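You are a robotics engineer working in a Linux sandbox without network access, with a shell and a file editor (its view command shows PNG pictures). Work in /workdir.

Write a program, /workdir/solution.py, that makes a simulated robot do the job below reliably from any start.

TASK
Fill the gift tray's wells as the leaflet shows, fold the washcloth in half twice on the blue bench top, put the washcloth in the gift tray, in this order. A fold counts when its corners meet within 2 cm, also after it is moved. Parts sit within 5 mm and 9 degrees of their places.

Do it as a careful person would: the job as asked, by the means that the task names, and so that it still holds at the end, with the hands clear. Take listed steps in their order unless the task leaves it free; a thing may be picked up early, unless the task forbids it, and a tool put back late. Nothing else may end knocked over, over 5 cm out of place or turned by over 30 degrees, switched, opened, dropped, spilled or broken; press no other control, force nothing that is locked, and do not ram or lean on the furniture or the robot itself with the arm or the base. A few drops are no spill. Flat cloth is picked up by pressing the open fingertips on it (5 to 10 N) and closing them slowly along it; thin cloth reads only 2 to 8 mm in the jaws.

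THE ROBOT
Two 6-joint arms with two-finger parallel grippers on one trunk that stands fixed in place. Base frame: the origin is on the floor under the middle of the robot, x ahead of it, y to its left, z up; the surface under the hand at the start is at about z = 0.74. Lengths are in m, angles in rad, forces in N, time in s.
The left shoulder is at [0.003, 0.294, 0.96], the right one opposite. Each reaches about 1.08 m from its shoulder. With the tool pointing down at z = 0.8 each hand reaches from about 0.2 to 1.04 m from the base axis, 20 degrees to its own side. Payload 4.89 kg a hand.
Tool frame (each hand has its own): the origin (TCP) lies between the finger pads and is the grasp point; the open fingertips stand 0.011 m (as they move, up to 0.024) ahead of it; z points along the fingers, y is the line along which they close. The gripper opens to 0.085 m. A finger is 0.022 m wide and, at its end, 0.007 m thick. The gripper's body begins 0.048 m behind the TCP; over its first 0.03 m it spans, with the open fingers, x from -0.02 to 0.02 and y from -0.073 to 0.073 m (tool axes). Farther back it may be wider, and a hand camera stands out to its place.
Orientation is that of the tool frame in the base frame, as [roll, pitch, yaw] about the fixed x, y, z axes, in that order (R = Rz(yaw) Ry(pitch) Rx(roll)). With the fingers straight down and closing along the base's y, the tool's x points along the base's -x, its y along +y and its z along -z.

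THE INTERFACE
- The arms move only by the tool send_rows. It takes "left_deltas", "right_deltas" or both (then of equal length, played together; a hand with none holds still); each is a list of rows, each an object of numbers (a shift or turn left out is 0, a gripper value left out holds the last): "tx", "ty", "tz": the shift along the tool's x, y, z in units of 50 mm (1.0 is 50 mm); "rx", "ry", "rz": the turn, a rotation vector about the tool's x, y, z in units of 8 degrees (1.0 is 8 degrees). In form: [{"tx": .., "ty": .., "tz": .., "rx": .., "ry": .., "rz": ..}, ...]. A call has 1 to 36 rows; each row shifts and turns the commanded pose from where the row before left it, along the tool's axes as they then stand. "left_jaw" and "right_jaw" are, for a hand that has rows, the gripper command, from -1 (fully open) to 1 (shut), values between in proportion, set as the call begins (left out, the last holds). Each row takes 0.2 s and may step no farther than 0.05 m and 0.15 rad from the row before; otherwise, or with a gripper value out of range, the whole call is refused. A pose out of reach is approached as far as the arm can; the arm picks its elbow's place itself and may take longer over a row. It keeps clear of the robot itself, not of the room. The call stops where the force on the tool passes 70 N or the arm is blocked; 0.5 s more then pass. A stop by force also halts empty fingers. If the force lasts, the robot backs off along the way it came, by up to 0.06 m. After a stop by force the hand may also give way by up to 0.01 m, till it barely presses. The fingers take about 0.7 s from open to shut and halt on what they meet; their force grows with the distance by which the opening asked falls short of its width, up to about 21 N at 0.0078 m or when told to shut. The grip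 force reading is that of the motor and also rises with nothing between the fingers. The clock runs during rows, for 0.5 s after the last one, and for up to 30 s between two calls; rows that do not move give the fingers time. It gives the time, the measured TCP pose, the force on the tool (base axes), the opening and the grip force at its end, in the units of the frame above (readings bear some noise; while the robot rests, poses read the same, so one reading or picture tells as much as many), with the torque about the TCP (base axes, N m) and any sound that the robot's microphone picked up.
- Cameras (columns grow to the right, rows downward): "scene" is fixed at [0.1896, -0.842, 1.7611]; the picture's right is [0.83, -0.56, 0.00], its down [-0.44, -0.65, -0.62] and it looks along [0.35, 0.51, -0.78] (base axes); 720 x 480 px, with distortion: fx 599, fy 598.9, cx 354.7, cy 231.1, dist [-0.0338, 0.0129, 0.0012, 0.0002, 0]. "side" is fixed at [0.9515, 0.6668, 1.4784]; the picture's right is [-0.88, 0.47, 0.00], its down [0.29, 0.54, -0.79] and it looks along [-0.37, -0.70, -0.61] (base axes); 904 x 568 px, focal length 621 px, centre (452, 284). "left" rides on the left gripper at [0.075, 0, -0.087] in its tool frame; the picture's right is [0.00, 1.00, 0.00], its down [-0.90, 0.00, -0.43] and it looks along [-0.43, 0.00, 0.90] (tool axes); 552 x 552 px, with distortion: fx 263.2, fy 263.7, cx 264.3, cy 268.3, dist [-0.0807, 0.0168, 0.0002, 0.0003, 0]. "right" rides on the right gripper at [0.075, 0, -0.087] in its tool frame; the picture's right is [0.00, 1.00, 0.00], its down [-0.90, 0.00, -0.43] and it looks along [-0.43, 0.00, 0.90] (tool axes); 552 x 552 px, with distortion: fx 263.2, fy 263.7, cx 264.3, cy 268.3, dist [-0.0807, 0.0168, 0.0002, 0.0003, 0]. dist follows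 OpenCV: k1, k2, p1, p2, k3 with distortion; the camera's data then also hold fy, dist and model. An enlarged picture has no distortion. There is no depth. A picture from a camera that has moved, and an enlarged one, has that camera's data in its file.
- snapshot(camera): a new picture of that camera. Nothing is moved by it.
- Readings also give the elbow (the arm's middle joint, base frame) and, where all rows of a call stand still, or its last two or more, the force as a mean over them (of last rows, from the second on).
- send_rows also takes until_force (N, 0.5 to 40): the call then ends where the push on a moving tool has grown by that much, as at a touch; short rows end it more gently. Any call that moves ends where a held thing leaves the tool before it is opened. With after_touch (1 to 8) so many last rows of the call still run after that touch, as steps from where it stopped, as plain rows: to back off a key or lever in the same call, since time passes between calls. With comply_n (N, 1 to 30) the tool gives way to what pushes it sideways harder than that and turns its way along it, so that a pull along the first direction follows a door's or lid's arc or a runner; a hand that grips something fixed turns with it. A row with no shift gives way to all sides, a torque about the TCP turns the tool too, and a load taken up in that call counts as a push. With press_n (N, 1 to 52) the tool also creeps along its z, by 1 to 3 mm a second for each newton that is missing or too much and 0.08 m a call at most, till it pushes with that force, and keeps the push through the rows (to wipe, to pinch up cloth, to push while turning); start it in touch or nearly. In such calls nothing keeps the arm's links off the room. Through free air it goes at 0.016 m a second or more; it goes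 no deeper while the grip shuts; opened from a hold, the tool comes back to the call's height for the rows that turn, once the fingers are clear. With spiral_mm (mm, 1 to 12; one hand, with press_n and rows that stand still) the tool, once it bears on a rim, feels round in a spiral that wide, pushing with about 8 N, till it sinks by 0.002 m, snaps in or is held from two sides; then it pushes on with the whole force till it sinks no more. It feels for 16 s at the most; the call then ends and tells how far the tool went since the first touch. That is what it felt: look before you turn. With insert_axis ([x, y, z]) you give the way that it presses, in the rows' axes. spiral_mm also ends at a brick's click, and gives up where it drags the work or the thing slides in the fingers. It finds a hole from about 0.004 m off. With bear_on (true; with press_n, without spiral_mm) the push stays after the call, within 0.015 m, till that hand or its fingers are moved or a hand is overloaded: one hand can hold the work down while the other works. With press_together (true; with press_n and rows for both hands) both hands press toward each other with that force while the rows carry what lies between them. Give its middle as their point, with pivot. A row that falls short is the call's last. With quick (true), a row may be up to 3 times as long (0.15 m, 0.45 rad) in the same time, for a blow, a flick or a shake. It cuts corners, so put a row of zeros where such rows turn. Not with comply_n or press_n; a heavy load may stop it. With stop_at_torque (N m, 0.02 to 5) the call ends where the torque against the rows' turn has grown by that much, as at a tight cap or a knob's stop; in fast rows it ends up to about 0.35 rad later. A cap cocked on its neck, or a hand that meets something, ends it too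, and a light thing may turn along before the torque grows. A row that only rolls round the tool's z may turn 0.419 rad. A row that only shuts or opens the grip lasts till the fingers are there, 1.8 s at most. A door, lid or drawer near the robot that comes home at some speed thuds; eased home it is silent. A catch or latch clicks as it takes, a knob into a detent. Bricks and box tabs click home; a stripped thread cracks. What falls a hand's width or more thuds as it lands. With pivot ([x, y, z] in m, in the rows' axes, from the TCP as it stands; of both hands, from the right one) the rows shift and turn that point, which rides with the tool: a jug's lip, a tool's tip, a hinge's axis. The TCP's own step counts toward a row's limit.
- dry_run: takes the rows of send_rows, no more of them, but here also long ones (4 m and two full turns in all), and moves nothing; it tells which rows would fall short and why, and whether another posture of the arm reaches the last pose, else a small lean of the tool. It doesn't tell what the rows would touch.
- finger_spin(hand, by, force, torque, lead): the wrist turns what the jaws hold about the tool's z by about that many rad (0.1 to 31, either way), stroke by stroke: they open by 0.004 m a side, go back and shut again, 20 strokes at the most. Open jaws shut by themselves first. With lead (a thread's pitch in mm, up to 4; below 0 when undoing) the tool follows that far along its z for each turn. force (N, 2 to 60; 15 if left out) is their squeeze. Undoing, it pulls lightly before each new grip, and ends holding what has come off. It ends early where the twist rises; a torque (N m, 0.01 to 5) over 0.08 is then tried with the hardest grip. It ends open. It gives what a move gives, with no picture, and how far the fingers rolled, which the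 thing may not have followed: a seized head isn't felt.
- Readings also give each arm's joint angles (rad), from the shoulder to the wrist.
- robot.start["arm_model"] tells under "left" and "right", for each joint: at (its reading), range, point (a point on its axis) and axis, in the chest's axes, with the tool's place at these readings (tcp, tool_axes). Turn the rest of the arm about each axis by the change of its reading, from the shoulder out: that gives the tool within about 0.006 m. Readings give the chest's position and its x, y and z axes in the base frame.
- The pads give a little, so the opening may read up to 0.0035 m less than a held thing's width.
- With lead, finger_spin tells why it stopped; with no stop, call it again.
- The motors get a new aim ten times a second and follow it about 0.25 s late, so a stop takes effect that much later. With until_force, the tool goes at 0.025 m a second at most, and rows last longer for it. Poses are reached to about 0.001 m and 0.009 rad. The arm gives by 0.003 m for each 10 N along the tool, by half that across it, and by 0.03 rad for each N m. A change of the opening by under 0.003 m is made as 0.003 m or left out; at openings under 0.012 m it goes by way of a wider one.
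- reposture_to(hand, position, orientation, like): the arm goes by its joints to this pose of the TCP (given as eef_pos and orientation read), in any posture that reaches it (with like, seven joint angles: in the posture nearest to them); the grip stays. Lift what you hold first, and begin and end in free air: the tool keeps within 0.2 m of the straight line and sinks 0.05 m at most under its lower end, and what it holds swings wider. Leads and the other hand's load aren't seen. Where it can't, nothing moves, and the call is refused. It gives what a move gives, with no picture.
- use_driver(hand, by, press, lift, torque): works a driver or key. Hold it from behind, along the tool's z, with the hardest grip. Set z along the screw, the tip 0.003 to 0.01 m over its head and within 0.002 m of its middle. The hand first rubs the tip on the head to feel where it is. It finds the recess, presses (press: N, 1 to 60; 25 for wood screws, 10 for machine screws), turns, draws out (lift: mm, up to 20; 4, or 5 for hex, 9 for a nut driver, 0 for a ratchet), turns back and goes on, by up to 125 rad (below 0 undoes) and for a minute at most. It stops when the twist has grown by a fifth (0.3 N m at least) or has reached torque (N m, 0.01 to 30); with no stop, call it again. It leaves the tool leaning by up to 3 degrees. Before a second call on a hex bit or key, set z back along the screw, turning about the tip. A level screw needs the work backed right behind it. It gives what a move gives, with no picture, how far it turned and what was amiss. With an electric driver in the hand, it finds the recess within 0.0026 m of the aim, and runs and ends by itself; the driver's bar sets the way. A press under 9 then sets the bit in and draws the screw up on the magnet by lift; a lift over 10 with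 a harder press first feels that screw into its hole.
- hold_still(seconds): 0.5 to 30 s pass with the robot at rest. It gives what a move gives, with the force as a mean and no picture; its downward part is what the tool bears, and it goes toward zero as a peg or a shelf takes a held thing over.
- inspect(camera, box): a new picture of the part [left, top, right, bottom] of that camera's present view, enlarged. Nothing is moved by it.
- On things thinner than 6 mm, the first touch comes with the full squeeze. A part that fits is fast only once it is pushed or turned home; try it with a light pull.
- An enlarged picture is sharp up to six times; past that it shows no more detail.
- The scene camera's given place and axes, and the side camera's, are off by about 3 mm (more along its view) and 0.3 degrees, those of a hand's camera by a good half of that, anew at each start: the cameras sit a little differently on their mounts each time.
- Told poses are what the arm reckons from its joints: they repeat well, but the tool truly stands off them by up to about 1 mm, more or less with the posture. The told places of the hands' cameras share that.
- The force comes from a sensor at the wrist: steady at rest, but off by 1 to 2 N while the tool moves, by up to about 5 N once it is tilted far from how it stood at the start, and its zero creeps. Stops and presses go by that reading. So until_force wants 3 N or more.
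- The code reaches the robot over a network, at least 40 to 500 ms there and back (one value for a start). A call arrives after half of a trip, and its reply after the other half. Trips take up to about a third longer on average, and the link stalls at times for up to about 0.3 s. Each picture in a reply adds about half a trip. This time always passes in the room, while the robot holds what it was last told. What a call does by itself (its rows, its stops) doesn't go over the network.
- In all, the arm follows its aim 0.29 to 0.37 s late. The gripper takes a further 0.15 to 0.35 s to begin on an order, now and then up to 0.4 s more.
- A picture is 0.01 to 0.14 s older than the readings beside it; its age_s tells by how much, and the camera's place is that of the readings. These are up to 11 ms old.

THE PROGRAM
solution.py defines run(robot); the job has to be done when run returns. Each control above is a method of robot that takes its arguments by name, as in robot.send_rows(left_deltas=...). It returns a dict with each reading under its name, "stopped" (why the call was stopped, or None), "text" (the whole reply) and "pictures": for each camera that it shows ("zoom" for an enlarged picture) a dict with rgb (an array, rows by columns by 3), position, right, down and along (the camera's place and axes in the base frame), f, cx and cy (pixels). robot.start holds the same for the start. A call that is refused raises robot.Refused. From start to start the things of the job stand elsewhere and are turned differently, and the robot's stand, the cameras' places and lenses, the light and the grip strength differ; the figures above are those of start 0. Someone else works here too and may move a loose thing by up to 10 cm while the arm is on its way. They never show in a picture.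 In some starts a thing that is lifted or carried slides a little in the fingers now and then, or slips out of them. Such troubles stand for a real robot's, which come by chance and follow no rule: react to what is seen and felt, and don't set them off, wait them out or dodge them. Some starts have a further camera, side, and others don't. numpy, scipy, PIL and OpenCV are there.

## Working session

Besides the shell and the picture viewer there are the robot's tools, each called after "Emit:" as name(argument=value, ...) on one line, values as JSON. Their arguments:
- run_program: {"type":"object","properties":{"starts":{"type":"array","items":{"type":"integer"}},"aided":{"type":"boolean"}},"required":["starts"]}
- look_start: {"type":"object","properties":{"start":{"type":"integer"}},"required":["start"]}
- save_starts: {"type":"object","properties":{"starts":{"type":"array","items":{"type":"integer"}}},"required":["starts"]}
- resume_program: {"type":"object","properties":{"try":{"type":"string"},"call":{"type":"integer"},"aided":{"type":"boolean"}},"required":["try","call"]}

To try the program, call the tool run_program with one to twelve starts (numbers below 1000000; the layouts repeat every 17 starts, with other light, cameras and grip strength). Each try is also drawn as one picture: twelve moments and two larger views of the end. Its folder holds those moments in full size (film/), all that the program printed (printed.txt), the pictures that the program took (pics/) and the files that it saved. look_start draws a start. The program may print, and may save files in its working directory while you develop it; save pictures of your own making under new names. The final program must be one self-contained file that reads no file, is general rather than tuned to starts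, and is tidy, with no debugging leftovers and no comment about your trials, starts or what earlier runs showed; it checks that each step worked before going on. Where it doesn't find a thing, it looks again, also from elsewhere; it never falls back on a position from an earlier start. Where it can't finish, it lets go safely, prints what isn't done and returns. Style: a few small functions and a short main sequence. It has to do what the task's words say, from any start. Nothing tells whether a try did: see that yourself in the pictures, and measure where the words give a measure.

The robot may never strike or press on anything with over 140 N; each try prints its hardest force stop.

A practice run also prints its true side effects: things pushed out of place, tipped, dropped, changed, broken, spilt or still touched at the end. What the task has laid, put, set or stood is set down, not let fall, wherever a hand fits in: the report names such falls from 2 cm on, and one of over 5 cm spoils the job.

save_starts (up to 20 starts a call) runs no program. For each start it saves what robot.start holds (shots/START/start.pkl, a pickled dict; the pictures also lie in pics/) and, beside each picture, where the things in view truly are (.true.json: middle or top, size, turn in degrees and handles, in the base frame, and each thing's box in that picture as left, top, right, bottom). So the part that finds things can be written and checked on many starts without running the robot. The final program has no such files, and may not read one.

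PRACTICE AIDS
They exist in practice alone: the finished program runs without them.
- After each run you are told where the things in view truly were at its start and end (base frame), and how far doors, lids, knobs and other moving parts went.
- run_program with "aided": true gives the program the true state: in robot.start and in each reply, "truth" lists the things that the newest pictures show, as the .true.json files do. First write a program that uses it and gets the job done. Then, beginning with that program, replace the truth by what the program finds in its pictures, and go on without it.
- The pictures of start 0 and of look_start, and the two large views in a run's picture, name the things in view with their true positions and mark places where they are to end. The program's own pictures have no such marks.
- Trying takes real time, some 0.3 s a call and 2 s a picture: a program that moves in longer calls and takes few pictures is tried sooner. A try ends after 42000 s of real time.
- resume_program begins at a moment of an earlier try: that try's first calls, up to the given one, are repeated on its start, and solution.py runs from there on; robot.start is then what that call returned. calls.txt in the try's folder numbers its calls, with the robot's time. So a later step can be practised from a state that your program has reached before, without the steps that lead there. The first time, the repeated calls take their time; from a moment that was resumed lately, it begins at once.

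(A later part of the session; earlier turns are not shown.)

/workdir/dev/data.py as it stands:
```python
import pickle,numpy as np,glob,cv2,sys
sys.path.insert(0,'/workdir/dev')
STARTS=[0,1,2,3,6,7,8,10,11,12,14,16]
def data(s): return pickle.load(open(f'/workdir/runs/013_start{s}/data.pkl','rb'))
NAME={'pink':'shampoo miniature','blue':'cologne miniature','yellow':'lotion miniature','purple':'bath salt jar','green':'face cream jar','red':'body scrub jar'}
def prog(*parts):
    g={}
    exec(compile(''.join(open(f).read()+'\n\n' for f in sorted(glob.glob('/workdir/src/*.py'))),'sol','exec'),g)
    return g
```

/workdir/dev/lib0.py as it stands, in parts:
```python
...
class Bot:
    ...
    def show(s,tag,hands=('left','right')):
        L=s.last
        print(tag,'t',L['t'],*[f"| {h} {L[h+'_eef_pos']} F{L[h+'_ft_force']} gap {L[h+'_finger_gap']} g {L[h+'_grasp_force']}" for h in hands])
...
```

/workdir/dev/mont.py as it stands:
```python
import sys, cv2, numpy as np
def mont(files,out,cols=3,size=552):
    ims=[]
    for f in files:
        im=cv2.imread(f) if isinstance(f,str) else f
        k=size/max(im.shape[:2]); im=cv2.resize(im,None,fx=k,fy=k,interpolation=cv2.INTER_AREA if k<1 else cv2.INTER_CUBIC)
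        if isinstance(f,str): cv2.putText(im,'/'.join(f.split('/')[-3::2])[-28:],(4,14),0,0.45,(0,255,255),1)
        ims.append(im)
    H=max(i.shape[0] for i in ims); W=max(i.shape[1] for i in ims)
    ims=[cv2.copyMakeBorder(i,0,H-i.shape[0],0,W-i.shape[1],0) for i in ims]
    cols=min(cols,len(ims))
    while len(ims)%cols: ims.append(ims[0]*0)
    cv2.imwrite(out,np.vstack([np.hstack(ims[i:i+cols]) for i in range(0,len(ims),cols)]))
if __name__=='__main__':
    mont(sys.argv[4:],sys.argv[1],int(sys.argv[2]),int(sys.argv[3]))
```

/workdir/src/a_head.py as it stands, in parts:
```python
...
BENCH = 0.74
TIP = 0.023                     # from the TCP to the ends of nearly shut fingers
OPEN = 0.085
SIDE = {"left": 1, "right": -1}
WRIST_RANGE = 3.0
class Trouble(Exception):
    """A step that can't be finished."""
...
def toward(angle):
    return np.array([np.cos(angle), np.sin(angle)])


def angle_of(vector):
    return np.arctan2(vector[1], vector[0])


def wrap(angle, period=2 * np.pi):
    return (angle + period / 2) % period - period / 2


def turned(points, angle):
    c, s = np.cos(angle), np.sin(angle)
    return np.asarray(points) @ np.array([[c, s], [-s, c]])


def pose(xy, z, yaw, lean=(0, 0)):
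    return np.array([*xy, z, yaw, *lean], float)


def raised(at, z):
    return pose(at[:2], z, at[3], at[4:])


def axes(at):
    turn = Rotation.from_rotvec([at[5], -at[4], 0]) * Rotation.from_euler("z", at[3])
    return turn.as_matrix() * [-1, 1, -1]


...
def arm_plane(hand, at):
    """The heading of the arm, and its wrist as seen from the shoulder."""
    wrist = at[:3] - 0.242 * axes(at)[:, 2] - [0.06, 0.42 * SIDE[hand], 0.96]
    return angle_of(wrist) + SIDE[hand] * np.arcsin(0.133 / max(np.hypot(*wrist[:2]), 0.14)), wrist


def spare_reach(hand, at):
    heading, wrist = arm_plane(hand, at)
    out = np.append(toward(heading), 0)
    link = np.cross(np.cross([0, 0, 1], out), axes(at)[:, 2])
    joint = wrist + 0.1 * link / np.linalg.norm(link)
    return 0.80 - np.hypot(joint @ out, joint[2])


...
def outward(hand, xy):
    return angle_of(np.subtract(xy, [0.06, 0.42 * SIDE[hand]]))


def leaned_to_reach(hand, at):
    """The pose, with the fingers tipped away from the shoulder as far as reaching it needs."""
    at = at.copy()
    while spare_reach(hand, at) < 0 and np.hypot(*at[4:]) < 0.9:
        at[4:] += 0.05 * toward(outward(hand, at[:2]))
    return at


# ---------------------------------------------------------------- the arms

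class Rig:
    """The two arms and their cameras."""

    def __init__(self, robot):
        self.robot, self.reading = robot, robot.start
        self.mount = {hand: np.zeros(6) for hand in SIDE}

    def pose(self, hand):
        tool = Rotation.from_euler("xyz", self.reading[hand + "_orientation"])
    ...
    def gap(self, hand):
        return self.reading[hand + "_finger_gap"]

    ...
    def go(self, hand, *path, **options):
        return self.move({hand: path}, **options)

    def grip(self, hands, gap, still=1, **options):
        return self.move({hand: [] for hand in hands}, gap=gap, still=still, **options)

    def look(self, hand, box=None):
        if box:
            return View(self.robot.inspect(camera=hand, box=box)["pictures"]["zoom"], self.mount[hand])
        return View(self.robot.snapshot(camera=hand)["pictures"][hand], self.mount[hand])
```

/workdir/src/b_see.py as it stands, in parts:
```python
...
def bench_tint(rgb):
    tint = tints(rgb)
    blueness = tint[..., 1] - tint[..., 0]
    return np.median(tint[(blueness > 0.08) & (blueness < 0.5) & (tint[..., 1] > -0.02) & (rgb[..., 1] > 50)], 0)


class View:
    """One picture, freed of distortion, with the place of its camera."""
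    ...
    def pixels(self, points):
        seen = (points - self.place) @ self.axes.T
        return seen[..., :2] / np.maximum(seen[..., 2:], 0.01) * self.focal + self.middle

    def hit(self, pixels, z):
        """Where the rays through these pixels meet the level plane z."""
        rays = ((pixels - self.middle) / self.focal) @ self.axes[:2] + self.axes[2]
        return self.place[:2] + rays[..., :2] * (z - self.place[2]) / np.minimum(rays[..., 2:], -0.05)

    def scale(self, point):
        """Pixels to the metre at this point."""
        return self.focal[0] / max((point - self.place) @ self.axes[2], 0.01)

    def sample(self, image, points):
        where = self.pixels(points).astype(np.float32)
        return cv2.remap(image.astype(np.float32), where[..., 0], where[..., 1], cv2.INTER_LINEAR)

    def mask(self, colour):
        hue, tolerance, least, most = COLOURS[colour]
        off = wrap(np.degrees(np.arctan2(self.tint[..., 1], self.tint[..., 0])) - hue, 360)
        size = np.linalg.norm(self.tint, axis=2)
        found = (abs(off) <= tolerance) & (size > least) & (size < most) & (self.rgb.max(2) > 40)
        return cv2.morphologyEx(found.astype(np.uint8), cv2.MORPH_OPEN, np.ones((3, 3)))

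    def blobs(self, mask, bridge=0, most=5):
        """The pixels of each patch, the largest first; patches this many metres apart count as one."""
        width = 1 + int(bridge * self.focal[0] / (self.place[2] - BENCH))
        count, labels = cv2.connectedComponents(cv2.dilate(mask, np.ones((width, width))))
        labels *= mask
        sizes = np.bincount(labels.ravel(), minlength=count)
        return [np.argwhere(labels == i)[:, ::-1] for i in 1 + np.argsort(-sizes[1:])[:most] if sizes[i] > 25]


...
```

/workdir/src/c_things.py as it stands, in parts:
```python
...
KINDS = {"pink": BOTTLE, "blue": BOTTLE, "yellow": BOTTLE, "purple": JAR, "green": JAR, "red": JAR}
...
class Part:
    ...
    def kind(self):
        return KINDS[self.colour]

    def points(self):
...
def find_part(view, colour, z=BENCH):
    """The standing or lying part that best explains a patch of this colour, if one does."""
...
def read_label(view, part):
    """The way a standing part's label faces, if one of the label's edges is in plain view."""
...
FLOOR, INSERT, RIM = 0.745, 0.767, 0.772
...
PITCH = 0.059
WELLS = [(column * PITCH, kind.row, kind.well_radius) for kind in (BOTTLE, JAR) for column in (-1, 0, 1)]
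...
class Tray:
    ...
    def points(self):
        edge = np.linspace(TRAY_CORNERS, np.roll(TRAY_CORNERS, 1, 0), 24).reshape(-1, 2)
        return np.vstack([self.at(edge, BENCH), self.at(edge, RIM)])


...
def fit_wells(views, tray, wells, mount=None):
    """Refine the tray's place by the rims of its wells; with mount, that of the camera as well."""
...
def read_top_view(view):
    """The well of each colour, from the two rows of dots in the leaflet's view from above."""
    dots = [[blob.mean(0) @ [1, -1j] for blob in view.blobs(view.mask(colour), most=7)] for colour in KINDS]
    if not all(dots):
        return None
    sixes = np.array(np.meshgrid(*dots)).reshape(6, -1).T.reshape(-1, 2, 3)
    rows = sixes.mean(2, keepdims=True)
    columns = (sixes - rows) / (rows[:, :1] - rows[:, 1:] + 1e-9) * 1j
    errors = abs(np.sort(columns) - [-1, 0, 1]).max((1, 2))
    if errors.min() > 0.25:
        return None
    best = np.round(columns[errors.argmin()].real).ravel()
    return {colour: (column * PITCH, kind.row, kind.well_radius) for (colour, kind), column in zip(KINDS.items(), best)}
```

View /workdir/dev/m.png

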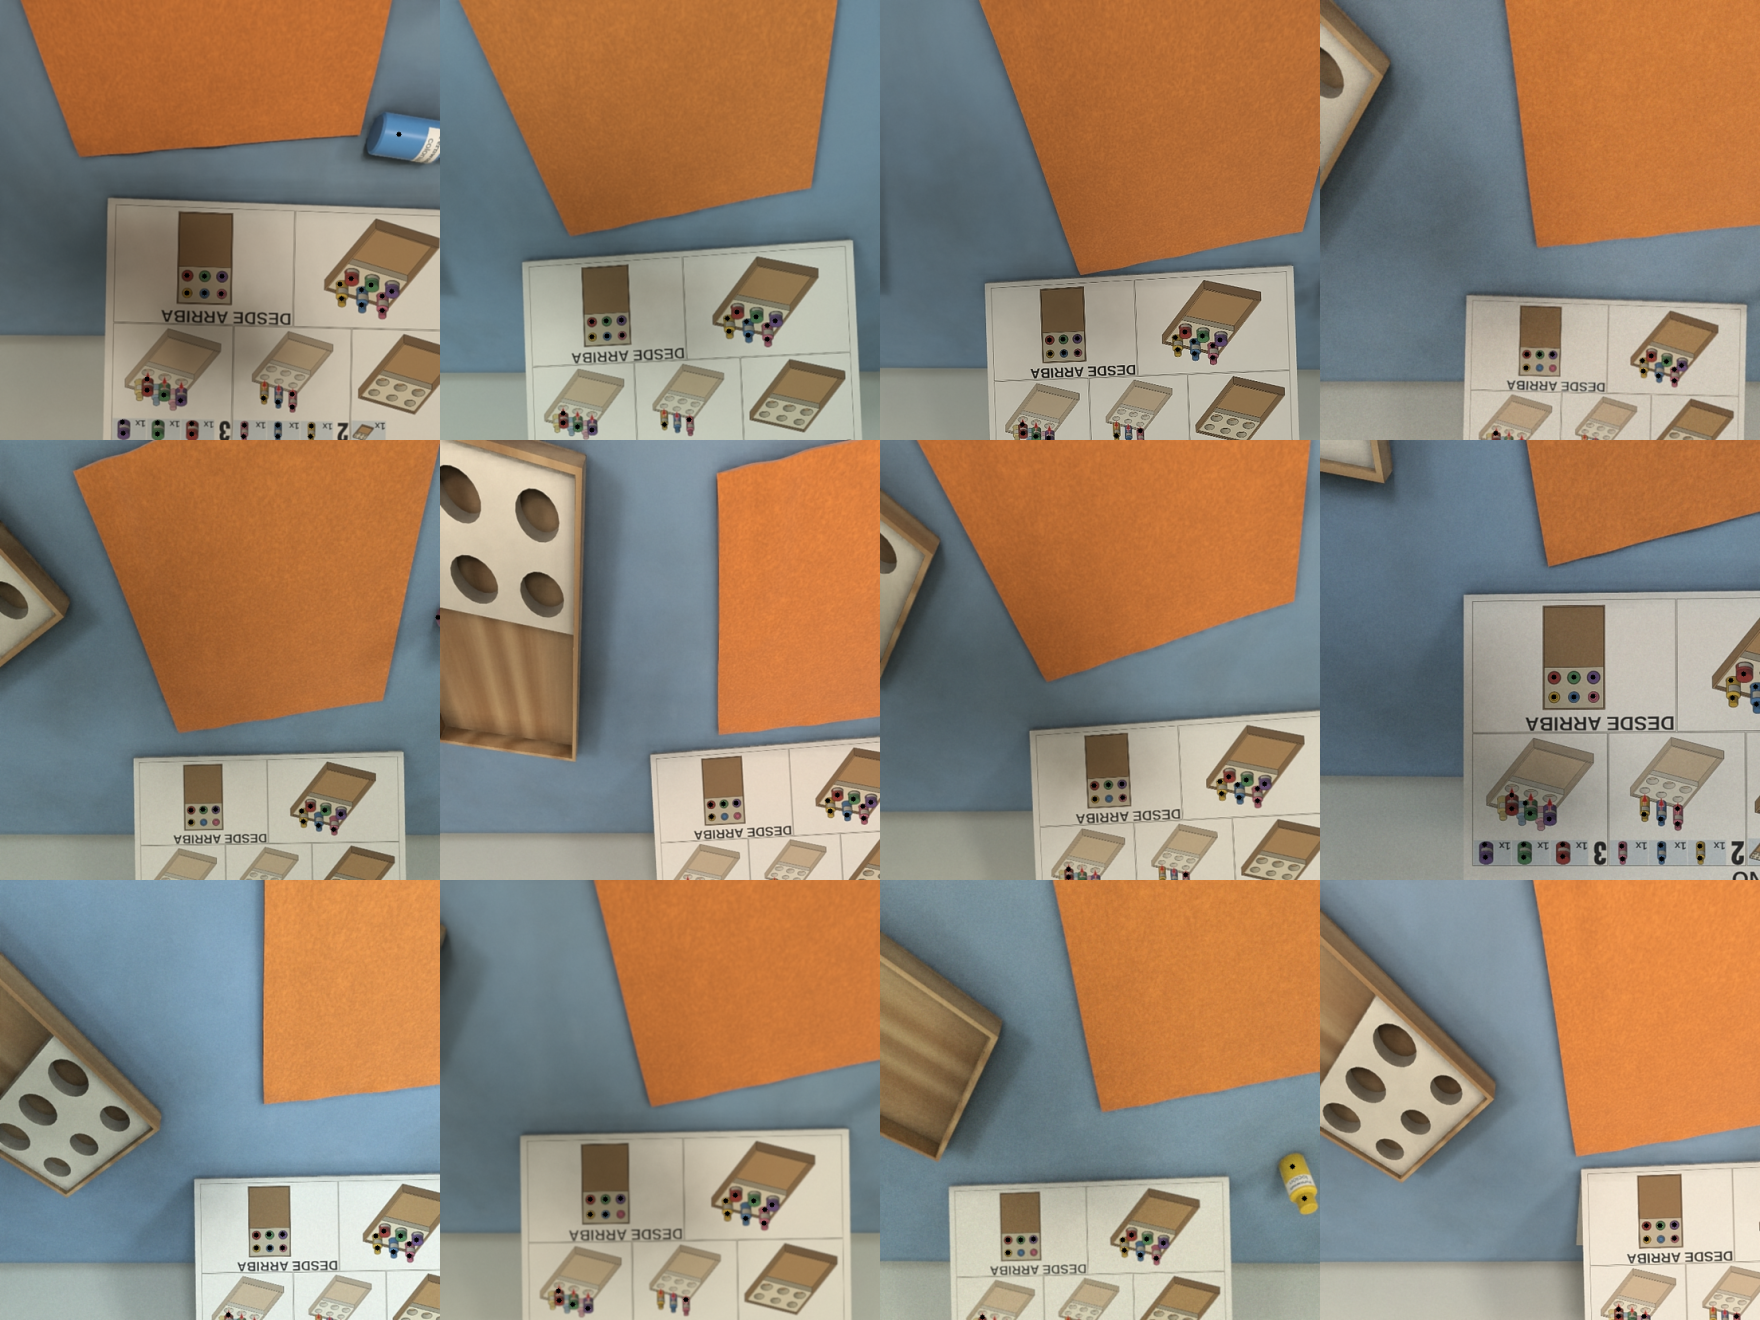

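```bash
cd /workdir; python3 - <<'E'
s=open('src/a_head.py').read()
s=s.replace('''        self.mount = {hand: np.zeros(6) for hand in SIDE}
''','''        self.mount = {hand: np.zeros(6) for hand in SIDE}
        self.tint, self.last_look = {}, {}
''')
i=s.index('    def look(self')
s=s[:i]+'''    def approach(self, hand, at, **options):
        """Go there over the top of things, while the other arm stands back."""
        paths = {other: [PARK[other]] for other in SIDE}
        paths[hand] = [leaned_to_reach(hand, at)]
        return self.move(paths, **options)

    def look(self, hand):
        picture = self.robot.snapshot(camera=hand)["pictures"][hand]
        if hand not in self.tint:
            self.tint[hand] = bench_tint(picture["rgb"])
        view = View(picture, self.mount[hand], self.tint[hand])
        self.last_look[hand] = view, self.pose(hand)
        return view

    def zoom(self, hand, spot, size):
        """An enlarged picture that shows this many metres round a spot."""
        (view, then), now = self.last_look[hand], self.pose(hand)
        spot = then[:3] + axes(then) @ axes(now).T @ (spot - now[:3])
        half = min(view.scale(spot) * size / 2, 200)
        middle = np.clip(view.pixels(spot), half, len(view.rgb) - half)
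        reply = self.robot.inspect(camera=hand, box=[int(edge) for edge in (*(middle - half), *(middle + half))])
        return View(reply["pictures"]["zoom"], self.mount[hand], self.tint[hand])
'''
s=s.replace('''# ---------------------------------------------------------------- the arms

''','''# ---------------------------------------------------------------- the arms

PARK = {hand: pose((0.52, 0.56 * side), 1.15, 0) for hand, side in SIDE.items()}


''')
open('src/a_head.py','w').write(s)
s=open('src/b_see.py').read()
s=s.replace('if sizes[i] > 25]','if sizes[i] > 15]')
open('src/b_see.py','w').write(s)
s=open('src/c_things.py').read()
s=s.replace('errors.min() > 0.25','errors.min() > 0.15').replace('most=7','most=8')
open('src/c_things.py','w').write(s)
E
cat > src/d_scene.py <<'E'
# ---------------------------------------------------------------- looking round

LOOKOUTS = [{"left": pose((x, 0.27 + y), 1.2, 0, (0.2, 0)), "right": pose((x, -0.38 + y), 1.2, 0, (0.2, 0))}
            for x, y in ((0.6, 0), (0.5, 0.15), (0.66, -0.15))]
CELL = 0.005
GRID = np.mgrid[0.35:1.0:CELL, -0.6:0.6:CELL].T


@dataclass
class Scene:
    tray: Tray
    parts: dict
    cloth: "Cloth"
    free: np.ndarray            # for each point of the grid, how far the bare bench reaches round it

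    def obstacles(self, but=None):
        return np.vstack([self.tray.points(), *(part.points() for part in self.parts.values() if part.colour != but)])


def first_found(find, views, *details):
    return next((thing for thing in (find(view, *details) for view in views) if thing is not None), None)


def survey(rig, seated, wanted):
    """Look over the bench with both hands, from further places while a wanted thing is missing."""
    views = []
    for places in LOOKOUTS:
        rig.move({hand: [at] for hand, at in places.items()}, gap=OPEN)
        views += [rig.look(hand) for hand in SIDE]
        tray, cloth = first_found(find_tray, views[::-1]), first_found(find_cloth, views[::-1])
        parts = {colour: first_found(find_part, views, colour) for colour in KINDS if colour not in seated}
        if tray and {**parts, "washcloth": cloth}[wanted]:
            parts.update({colour: Part(colour, tray.at(well[:2]), FLOOR) for colour, well in seated.items()})
            ground = np.dstack([GRID, np.full(GRID.shape[:2], BENCH)])
            bare = np.max([view.sample(view.mask("bench"), ground) for view in views], 0) > 0.5
            free = cv2.distanceTransform(np.pad(bare, 1).astype(np.uint8), cv2.DIST_L2, 5)[1:-1, 1:-1] * CELL
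            return Scene(tray, {colour: part for colour, part in parts.items() if part}, cloth, free)
    raise Trouble(f"can't find the {wanted if tray else 'tray'}")


def read_leaflet(rig):
    for x, y in ((0.72, -0.12), (0.72, 0.08), (0.66, -0.3), (0.6, -0.1)):
        rig.approach("right", pose((x, y), 1.1, 0, (0.6, 0)))
        for ahead in (0.2, 0.08):
            wells = read_top_view(rig.zoom("right", np.array([x + ahead, y + 0.03, 0.83]), 0.32))
            if wells:
                return wells
    raise Trouble("can't read the leaflet")


def calibrate(rig, tray):
    """Learn how the right camera sits on its mount, from the wells as seen from three sides."""
    middle, views = tray.at((0, 0.09)), []
    for swing in (-np.pi / 2, 0, np.pi / 2):
        yaw = outward("right", middle) + swing
        rig.approach("right", pose(middle + 0.03 * toward(yaw), CARRY, yaw))
        views.append(rig.look("right"))
    _, mount, misfit = fit_wells(views, tray, WELLS, rig.mount["right"])
    if misfit < 0.0005:
        rig.mount["right"] = mount
    return misfit < 0.0005
E
cat > src/e_parts.py <<'E'
# ---------------------------------------------------------------- planning a grasp

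HOVER, CARRY = 0.88, 0.915      # heights at which the hand clears the bottles, empty and laden
SLACK = 0.016                   # by which the fingers open wider than a part


def clearance(at, gap, obstacles):
    """How near the gripper comes to these points: its fingers, their links, its body, its camera."""
    x, y, z = ((obstacles - at[:3]) @ axes(at)).T
    boxes = [(-0.011, 0.011, gap / 2 + 0.012, TIP), (-0.018, 0.018, gap / 2 + 0.03, -0.024),
             (-0.02, 0.02, 0.073, -0.048), (-0.055, 0.095, 0.05, -0.075)]
    return min(np.linalg.norm(np.maximum([np.maximum(back - x, x - front), abs(y) - side, z - end], 0), axis=0).min()
               for back, front, side, end in boxes)


def merit(hand, at, gap, obstacles):
    """Below zero for a pose that can't be taken; best with room all round, upright and facing outward."""
    twist = abs(wrap(at[3] - arm_plane(hand, at)[0]))
    if spare_reach(hand, at) < 0 or twist > WRIST_RANGE - 0.15:
        return -1
    room = min(clearance(at, gap, obstacles), 0.02) - 0.003
    return room * (1 - 0.8 * np.hypot(*at[4:])) * (1 - 0.1 * twist)


def holding(kind, xy, z, yaw, tilt):
    """The pose at which the hand holds a standing part."""
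    return pose(xy, z + kind.grip_height, yaw, tilt * toward(yaw))


def grasps(part):
    """Each way to take a part, and the tilt that the hand has once the part stands."""
    if part.heading is None:
        return [(holding(part.kind, part.xy, part.z, yaw, tilt), tilt)
                for yaw in np.radians(np.arange(0, 360, 10)) for tilt in (0, 0.15, 0.3, 0.5)]
    along = toward(part.heading)
    spot = part.xy + (part.kind.grip_height - part.kind.rings[-1][1] / 2) * along
    return [(pose(spot, part.z + 0.027, part.heading, -tilt * along), np.pi / 2 - tilt) for tilt in (0.65, 0.785, 0.9)]


def best_grasp(hand, part, scene):
    obstacles = scene.obstacles(part.colour)
    return max(((merit(hand, at, part.kind.width + SLACK, obstacles), at, tilt) for at, tilt in grasps(part)),
               key=lambda choice: choice[0])


def best_stand(hand, kind, tilt, scene, obstacles):
    """Where this hand can stand a part on the bare bench so that the right hand takes it with ease."""
    def ease(xy, free):
        reach = [spare_reach(who, holding(kind, xy, BENCH, outward(who, xy), lean))
                 for who, lean in ((hand, tilt), ("right", 0))]
        return min(free - 0.025, np.linalg.norm(obstacles[:, :2] - xy, axis=1).min() - 0.05, reach[0], reach[1] - 0.015)

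    spots = [spot for spot in zip(GRID[::3, ::3].reshape(-1, 2), scene.free[::3, ::3].ravel()) if spot[1] > 0.03]
    if not spots:
        raise Trouble("no free place on the bench")
    xy = max(spots, key=lambda spot: ease(*spot))[0]
    return max((holding(kind, xy, BENCH, yaw, tilt) for yaw in np.radians(np.arange(0, 360, 15))),
               key=lambda at: merit(hand, at, kind.width + SLACK, obstacles))


def best_insertion(part, label, well, scene):
    """The grasp from which the right hand can seat the part with its label toward the compartment."""
    obstacles, turn = scene.obstacles(part.colour), scene.tray.yaw - np.pi / 2 - label
    choices = []
    for at, tilt in grasps(part):
        seat = holding(part.kind, scene.tray.at(well[:2]), FLOOR, at[3] + turn, tilt)
        merits = [merit("right", at, part.kind.width + SLACK, obstacles),
                  merit("right", seat, part.kind.width + SLACK / 2, obstacles)]
        choices.append((min(merits), sum(merits), at, seat[3] - scene.tray.yaw, tilt))
    worst, _, at, yaw, tilt = max(choices, key=lambda choice: 4 * choice[0] + choice[1])
    return (at, yaw, tilt) if worst > 0 else None


# ---------------------------------------------------------------- filling the wells

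def look_closely(rig, hand, part, swing=0):
    yaw = outward(hand, part.xy) + swing
    rig.approach(hand, pose(part.xy - 0.03 * toward(yaw), HOVER + part.z - BENCH, yaw))
    view = rig.zoom(hand, part.points().mean(0), 0.13)
    return find_part(view, part.colour, part.z), view


def holds(rig, hand, kind):
    return abs(rig.gap(hand) - kind.width + 0.002) < 0.005


def take(rig, hand, part, at):
    rig.approach(hand, raised(at, HOVER), gap=part.kind.width + SLACK)
    rig.go(hand, raised(at, HOVER))
    if not rig.go(hand, at, until_force=6):
        rig.grip([hand], 0, still=3)
    if not holds(rig, hand, part.kind):
        rig.grip([hand], part.kind.width + SLACK)
    rig.go(hand, leaned_to_reach(hand, raised(at, CARRY)))
    return holds(rig, hand, part.kind)


def lower(rig, hand, at, above):
    """Come down on a pose, slowly from this far above it, till the load touches; gives the height left."""
    if not rig.go(hand, raised(at, at[2] + above), step=0.02, until_force=6):
        rig.go(hand, raised(at, at[2] - 0.01), step=0.002, until_force=4)
    return rig.pose(hand)[2] - at[2]


def release(rig, hand, kind):
    rig.grip([hand], kind.width + SLACK / 2)
    rig.go(hand, leaned_to_reach(hand, raised(rig.pose(hand), CARRY)), step=0.03)


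def stand(rig, hand, kind, at):
    rig.approach(hand, raised(at, CARRY), step=0.03)
    if holds(rig, hand, kind):
        rig.go(hand, raised(at, HOVER))
        lower(rig, hand, at, 0.008)
        release(rig, hand, kind)


def relay(rig, part, scene):
    """Stand a part where the right hand can take it."""
    hand = max(SIDE, key=lambda hand: best_grasp(hand, part, scene)[0])
    part, _ = look_closely(rig, hand, part)
    if part:
        worth, at, tilt = best_grasp(hand, part, scene)
        if worth < -0.5:
            raise Trouble(f"the {part.colour} part is out of reach")
        place = best_stand(hand, part.kind, tilt, scene, scene.obstacles(part.colour))
        if take(rig, hand, part, at):
            stand(rig, hand, part.kind, place)


def aim_at_well(rig, tray, well, yaw):
    """Bring the camera right over a well and measure where the tray is."""
    rig.approach("right", pose(tray.at(well[:2]) + 0.06 * toward(tray.yaw + yaw), CARRY, tray.yaw + yaw), step=0.03)
    tray, _, misfit = fit_wells([rig.zoom("right", tray.at(well[:2], INSERT), 0.08)], tray, [well])
    return tray if misfit < 0.0005 else None


def seat(rig, kind, at):
    rig.go("right", leaned_to_reach("right", raised(at, CARRY)), raised(at, HOVER - 0.01), step=0.03)
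    if lower(rig, "right", at, INSERT - FLOOR + 0.006) > 0.012:
        rig.grip(["right"], None, still=3, press_n=10, spiral_mm=5, insert_axis=list(-axes(at)[2]))
    return rig.pose("right")[2] - at[2] < 0.012


def insert(rig, part, well, scene):
    """Take a standing part with the right hand and seat it; tells whether it went home."""
    for swing in (0, 1.3, -1.3):
        part, view = look_closely(rig, "right", part, swing)
        if not part or part.heading is not None:
            return False
        label = read_label(view, part)
        if label is not None:
            break
    plan = label is not None and best_insertion(part, label, well, scene)
    if not plan:
        relay(rig, part, scene)
        return False
    at, yaw, tilt = plan
    if not take(rig, "right", part, at):
        return False
    tray = aim_at_well(rig, scene.tray, well, yaw)
    if tray and holds(rig, "right", part.kind):
        if seat(rig, part.kind, holding(part.kind, tray.at(well[:2]), FLOOR, tray.yaw + yaw, tilt)):
            release(rig, "right", part.kind)
            return True
        rig.go("right", leaned_to_reach("right", raised(rig.pose("right"), CARRY)))
    stand(rig, "right", part.kind, at)
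    return False


def fill_well(rig, colour, well, seated):
    for _ in range(7):
        scene = survey(rig, seated, colour)
        part = scene.parts[colour]
        if part.heading is not None or spare_reach("right", pose(part.xy, 0.8, 0)) < 0.005:
            relay(rig, part, scene)
        elif insert(rig, part, well, scene):
            return
    raise Trouble(f"the {colour} part doesn't go into its well")
E
cat > src/f_cloth.py <<'E'
# ---------------------------------------------------------------- the washcloth

@dataclass
class Cloth:
    """The outline; u runs away from the robot and v to its left."""
    xy: np.ndarray
    yaw: float
    half: np.ndarray

    def at(self, u, v):
        return self.xy + turned((u, v), self.yaw)


def find_cloth(view, z=BENCH + 0.004):
    patches = cv2.findContours(view.mask("cloth"), cv2.RETR_EXTERNAL, cv2.CHAIN_APPROX_NONE)[0]
    if not patches:
        return None
    outline = view.hit(max(patches, key=cv2.contourArea)[:, 0], z)
    middle, _, degrees = cv2.minAreaRect(outline.astype(np.float32))
    yaw = wrap(np.radians(degrees), np.pi / 2)
    fit = least_squares(lambda v: (abs(turned(outline - v[:2], -v[2])) - v[3:]).max(1),
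                        [*middle, yaw, *np.ptp(turned(outline, -yaw), axis=0) / 2], loss="soft_l1", f_scale=0.002)
    if min(fit.x[3:]) < 0.04 or np.mean(abs(fit.fun)) > 0.006:
        return None
    return Cloth(fit.x[:2], fit.x[2], fit.x[3:])
E
cat > src/z_main.py <<'E'
def run(robot):
    rig, seated = Rig(robot), {}
    try:
        for _ in range(3):
            if calibrate(rig, survey(rig, seated, "washcloth").tray):
                break
        for colour, well in read_leaflet(rig).items():
            fill_well(rig, colour, well, seated)
            seated[colour] = well
    except (Trouble, robot.Refused) as trouble:
        print("Not done:", trouble)
    rig.move({hand: [at] for hand, at in PARK.items()})
E
cat > dev/hook.py <<'E'
# ---- dev hook
import sys as _sys, inspect as _ins, os as _os, traceback as _tb
_T={}; _NAME={'pink':'shampoo miniature','blue':'cologne miniature','yellow':'lotion miniature','purple':'bath salt jar','green':'face cream jar','red':'body scrub jar'}
def _keep(rep):
    for t in rep.get('truth',[]) or []: _T[t['name']+('_top' if 'top' in t else '')]=t
def _who():
    return '/'.join(f.function for f in _ins.stack(0)[:9][::-1] if f.function in _FN)
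class _Proxy:
    def __init__(s,r): s.r=r; s.start=r.start; s.Refused=r.Refused; s.n=0; s.pic=0; _keep(r.start)
    def __getattr__(s,k):
        def call(**kw):
            rep=getattr(s.r,k)(**kw); s.n+=1; _keep(rep)
            if k=='send_rows':
                hs=[h for h in SIDE if h+'_deltas' in kw and (any(len(r)>1 for r in kw[h+'_deltas']) or True)]
                print(' ',s.n,'%.0f'%rep['t'],_who(),len(kw[hs[0]+'_deltas']),*['%s %s g%.1f F%s'%(h[0],np.round(rep[h+'_eef_pos'],4).tolist(),rep[h+'_finger_gap']*1e3,np.round(rep[h+'_ft_force']).astype(int).tolist()) for h in hs],'STOP '+str(rep['stopped']) if rep['stopped'] else '')
                if 'spiral_mm' in kw or 'short' in rep['text'] or 'sound' in rep['text'] or 'heard' in rep['text']: print('   TEXT',rep['text'][:400].replace('\n',' | '))
                if 'washcloth' in _T and any(w in _who() for w in _CLOTH): print('     cloth',np.round(np.array(_T['washcloth']['own_corners'])*1e3).astype(int).tolist(),_T['washcloth']['top_z'])
            else:
                print(' ',s.n,k,_who())
                if _SAVE: 
                    import pickle; pickle.dump((next(iter(rep['pictures'].values())),dict(_T),_who()),open('p%03d.pkl'%s.n,'wb'))
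            return rep
        return call
_SAVE=False
_CLOTH=('fold','cloth','pinch')
_FN={k for k,v in list(globals().items()) if callable(v) and not k.startswith('_')}-{'run','fill_well'}
def _wrap(name,show):
    f=globals()[name]
    def g(*a,**k):
        r=f(*a,**k)
        try:
            m=show(r,*a)
            if m: print('>',name,m)
        except Exception as e: print('>',name,'?',repr(e))
        return r
    globals()[name]=g
def _mm(v): return np.round(np.array(v)*1e3,1).tolist()
def _part(P):
    if P is None: return 'None'
    t=_T.get(_NAME[P.colour])
    return '%s %s hd %s'%(P.colour,_mm(P.xy),P.heading)+(' err %s tilt %s'%(_mm(P.xy-t['centre'][:2]),t['tilt']) if t else '')
_wrap('look_closely',lambda r,*a:_part(r[0]))
_wrap('read_label',lambda r,v,P:'None' if r is None else 'rel %.0f'%np.degrees(wrap(r-angle_of(v.place[:2]-P.xy)))+(' err %.1f'%wrap(np.degrees(r)+90-_T[_NAME[P.colour]]['yaw'],360) if _T else ''))
_wrap('fit_wells',lambda r,*a:'%s %.1f mis %.2f %s'%(_mm(r[0].xy),np.degrees(r[0].yaw),r[2]*1e3,_mm(r[1]))+(' err %s'%_mm(r[0].xy-_T['gift tray']['centre'][:2]) if _T else ''))
_wrap('read_top_view',lambda r,*a:str(r and [round(w[0]/PITCH) for w in r.values()]))
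_wrap('survey',lambda r,*a:'tray %s %.1f parts %s'%(_mm(r.tray.xy),np.degrees(r.tray.yaw),{c:np.round(p.xy*1e3).tolist()+([p.heading] if p.heading is not None else []) for c,p in r.parts.items() if p.z==BENCH}))
_wrap('best_insertion',lambda r,*a:str(r and (np.round(r[0],3).tolist(),round(wrap(r[1]),2),r[2])))
_wrap('best_stand',lambda r,*a:str(np.round(r,3).tolist()))
_wrap('take',lambda r,rig,h,P,at:'%s %s %s %s'%(r,h,P.colour,np.round(at,3).tolist()))
def _seated(r,rig,P,well,sc):
    t=_T.get(_NAME[P.colour]); y=_T.get('gift tray')
    if not t: return '%s %s'%(r,P.colour)
    return '%s %s pos %s z %.3f yaw %.0f tilt %s'%(r,P.colour,_mm(turned(np.subtract(t['centre'],y['centre'])[:2],-np.radians(y['yaw']))-well[:2]),t['foot_top_z'][0],wrap(t['yaw']-y['yaw'],360),t['tilt'])
_wrap('insert',_seated)
_wrap('find_cloth',lambda r,*a:None if 'survey' in _who() else ('None' if r is None else '%s yaw %.1f size %s'%(_mm(r.xy),np.degrees(r.yaw),_mm(2*r.half))+(' true %s'%[_mm(turned(np.array(c[:2])-r.xy,-r.yaw)) for c in _T['washcloth']['own_corners']] if _T else '')))
_run=run
def run(robot):
    _sys.stdout=open('log.txt','w',buffering=1)
    try: _run(_Proxy(robot))
    except Exception: _tb.print_exc(file=_sys.stdout); raise
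E
cat > build.sh <<'E'
#!/bin/bash
# usage: build.sh [extra files]
cd /workdir; python3 - "$@" <<'P'
import glob,sys
open('solution.py','w').write('\n\n\n'.join(open(f).read().strip() for f in sorted(glob.glob('src/*.py'))+sys.argv[1:])+'\n')
P
python3 -c "exec(open('/workdir/solution.py').read(),{'__name__':'x'})" && wc -l solution.py
E
chmod +x build.sh; ./build.sh dev/hook.py
cd dev; cat > t6.py <<'E'
from data import *
import time
g=prog(); globals().update(g)
class R:
    def __init__(s,D): s.D=D
    def move(s,*a,**k): pass
    def look(s,h):
        p=s.D[h=='right'][2]; return View(p,np.zeros(6),bench_tint(p['rgb']))
ims=[]
for s in STARTS:
    D=data(s); t0=time.time(); sc=survey(R(D),{},'washcloth'); t1=time.time()
    T=D[-1][3]; out=[]
    im=cv2.cvtColor(np.uint8(np.clip(sc.free*2500,0,200)+(sc.free>0)*55),cv2.COLOR_GRAY2BGR)
    for c,P in sc.parts.items():
        h=max(SIDE,key=lambda hand: best_grasp(hand,P,sc)[0]); w,at,tilt=best_grasp(h,P,sc)
        st=best_stand(h,P.kind,tilt,sc,sc.obstacles(c)); out.append('%s %s %.0f t%.2f (%.2f %.2f)'%(c[:2],h[0],w*1e3,tilt,*st[:2]))
        cv2.circle(im,(int((st[0]-.35)/CELL),int((st[1]+.6)/CELL)),3,(0,0,255),1)
    print(s,np.round(sc.cloth.half*2e3),*out,'%.1f %.1f'%(t1-t0,time.time()-t1))
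    ims.append(im.transpose(1,0,2)[::-1,::-1].copy())
from mont import mont
mont(ims,'m.png',4,400)
E
python3 t6.py
```

```text
0 [272. 269.] pi l 17 t0.00 (0.54 0.23) bl l 3 t0.92 (0.54 0.23) ye r 17 t0.00 (0.84 -0.38) pu r 17 t0.00 (0.86 -0.40) gr l 17 t0.00 (0.54 0.23) re r 17 t0.00 (0.86 -0.40) 0.3 1.6
1 [271. 268.] pi l 17 t0.00 (0.54 0.27) bl l 17 t0.00 (0.54 0.27) ye r 17 t0.00 (0.83 -0.31) pu r 17 t0.00 (0.83 -0.31) gr l 17 t0.00 (0.56 0.26) re l 17 t0.00 (0.54 0.27) 0.3 1.5
2 [271. 268.] pi l 15 t0.15 (0.60 0.17) bl l 17 t0.00 (0.60 0.17) ye l 17 t0.00 (0.60 0.17) pu l 17 t0.00 (0.59 0.17) gr l 17 t0.00 (0.60 0.17) re l 17 t0.00 (0.60 0.17) 0.3 1.6
3 [269. 267.] pi l 17 t0.00 (0.60 -0.22) bl l 17 t0.00 (0.60 -0.22) ye l 17 t0.00 (0.60 -0.22) pu l 17 t0.00 (0.60 -0.22) gr l 17 t0.00 (0.60 -0.22) re l 17 t0.00 (0.60 -0.22) 0.3 1.3
6 [271. 268.] pi l 17 t0.00 (0.64 0.21) bl l 16 t0.00 (0.64 0.21) ye l 17 t0.00 (0.64 0.21) pu l 17 t0.00 (0.64 0.21) gr l 14 t0.00 (0.64 0.21) re r 17 t0.00 (0.65 0.20) 0.3 1.2
7 [267. 263.] pi l 17 t0.00 (0.65 -0.10) bl l 17 t0.00 (0.65 -0.10) ye l 17 t0.00 (0.65 -0.10) pu l 16 t0.00 (0.65 -0.10) gr l 17 t0.00 (0.65 -0.10) re l 16 t0.00 (0.65 -0.10) 0.3 1.2
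8 [272. 269.] pi l 17 t0.00 (0.54 -0.28) bl l 17 t0.00 (0.54 -0.28) ye r 17 t0.00 (0.56 -0.31) pu r 17 t0.00 (0.56 -0.31) gr l 17 t0.00 (0.54 -0.28) re r 17 t0.00 (0.56 -0.31) 0.3 1.5
10 [275. 264.] pi l 17 t0.00 (0.53 0.23) bl l 17 t0.00 (0.53 0.23) ye l 17 t0.00 (0.53 0.23) pu l 17 t0.00 (0.53 0.23) gr l 17 t0.00 (0.53 0.23) re r 17 t0.00 (0.84 -0.42) 0.3 1.4
11 [270. 266.] pi l 17 t0.00 (0.62 -0.19) bl l 17 t0.00 (0.62 -0.19) ye l 17 t0.00 (0.62 -0.19) pu l 17 t0.00 (0.62 -0.19) gr l 17 t0.00 (0.62 -0.19) re l 17 t0.00 (0.62 -0.19) 0.3 1.3
12 [271. 268.] pi l 17 t0.00 (0.53 -0.25) bl l 17 t0.00 (0.53 -0.25) ye l 17 t0.00 (0.53 -0.25) pu l 17 t0.00 (0.53 -0.25) gr r 17 t0.00 (0.54 -0.27) re l 16 t0.00 (0.53 -0.25) 0.3 1.7
14 [270. 268.] pi l 17 t0.00 (0.60 -0.24) bl l 17 t0.00 (0.60 -0.24) ye l 15 t0.15 (0.62 -0.25) pu l 17 t0.00 (0.60 -0.24) gr l 17 t0.00 (0.60 -0.24) re r 17 t0.00 (0.62 -0.25) 0.2 1.4
16 [270. 268.] pi l 17 t0.00 (0.62 -0.19) bl l 17 t0.00 (0.62 -0.19) ye l 17 t0.00 (0.62 -0.19) pu l 17 t0.00 (0.62 -0.21) gr l 17 t0.00 (0.62 -0.21) re l 17 t0.00 (0.62 -0.21) 0.3 1.3Traceback (most recent call last):
  File "<string>", line 1, in <module>
    exec(open('/workdir/solution.py').read(),{'__name__':'x'})
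    ~~~~^^^^^^^^^^^^^^^^^^^^^^^^^^^^^^^^^^^^^^^^^^^^^^^^^^^^^^
  File "<string>", line 427, in <module>
    return wrap(cls)
    return _process_class(cls, init, repr, eq, order, unsafe_hash,
                          frozen, match_args, kw_only, slots,
                          weakref_slot)
    and _is_type(type, cls, dataclasses, dataclasses.KW_ONLY,
        ~~~~~~~~^^^^^^^^^^^^^^^^^^^^^^^^^^^^^^^^^^^^^^^^^^^^^
                 _is_kw_only))):
                 ^^^^^^^^^^^^
    ns = sys.modules.get(cls.__module__).__dict__
         ^^^^^^^^^^^^^^^^^^^^^^^^^^^^^^^^^^^^^^^^
AttributeError: 'NoneType' object has no attribute '__dict__'. Did you mean: '__dir__'?
```

View /workdir/dev/m.png

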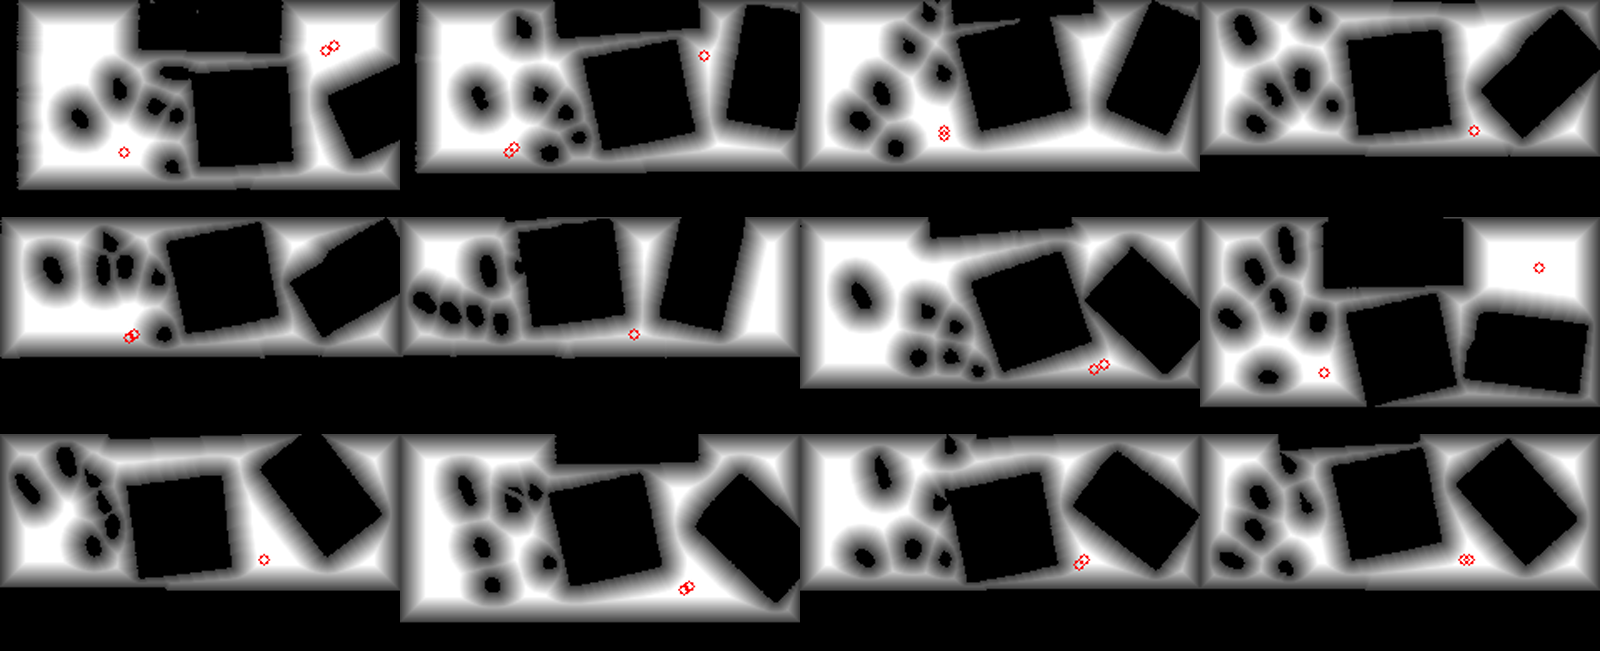

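```bash
cd /workdir; cat src/c_things.py > /tmp/c.py; (cat /tmp/c.py; echo; echo; cat src/f_cloth.py) > src/c_things.py; rm src/f_cloth.py; sed -i 's/cloth: "Cloth"/cloth: Cloth/' src/d_scene.py; sed -i 's/for who, lean in ((hand, tilt), ("right", 0))/for who, lean in (("left", tilt), ("right", 0))/' src/e_parts.py; ./build.sh dev/hook.py
```

```text
763 solution.py
```

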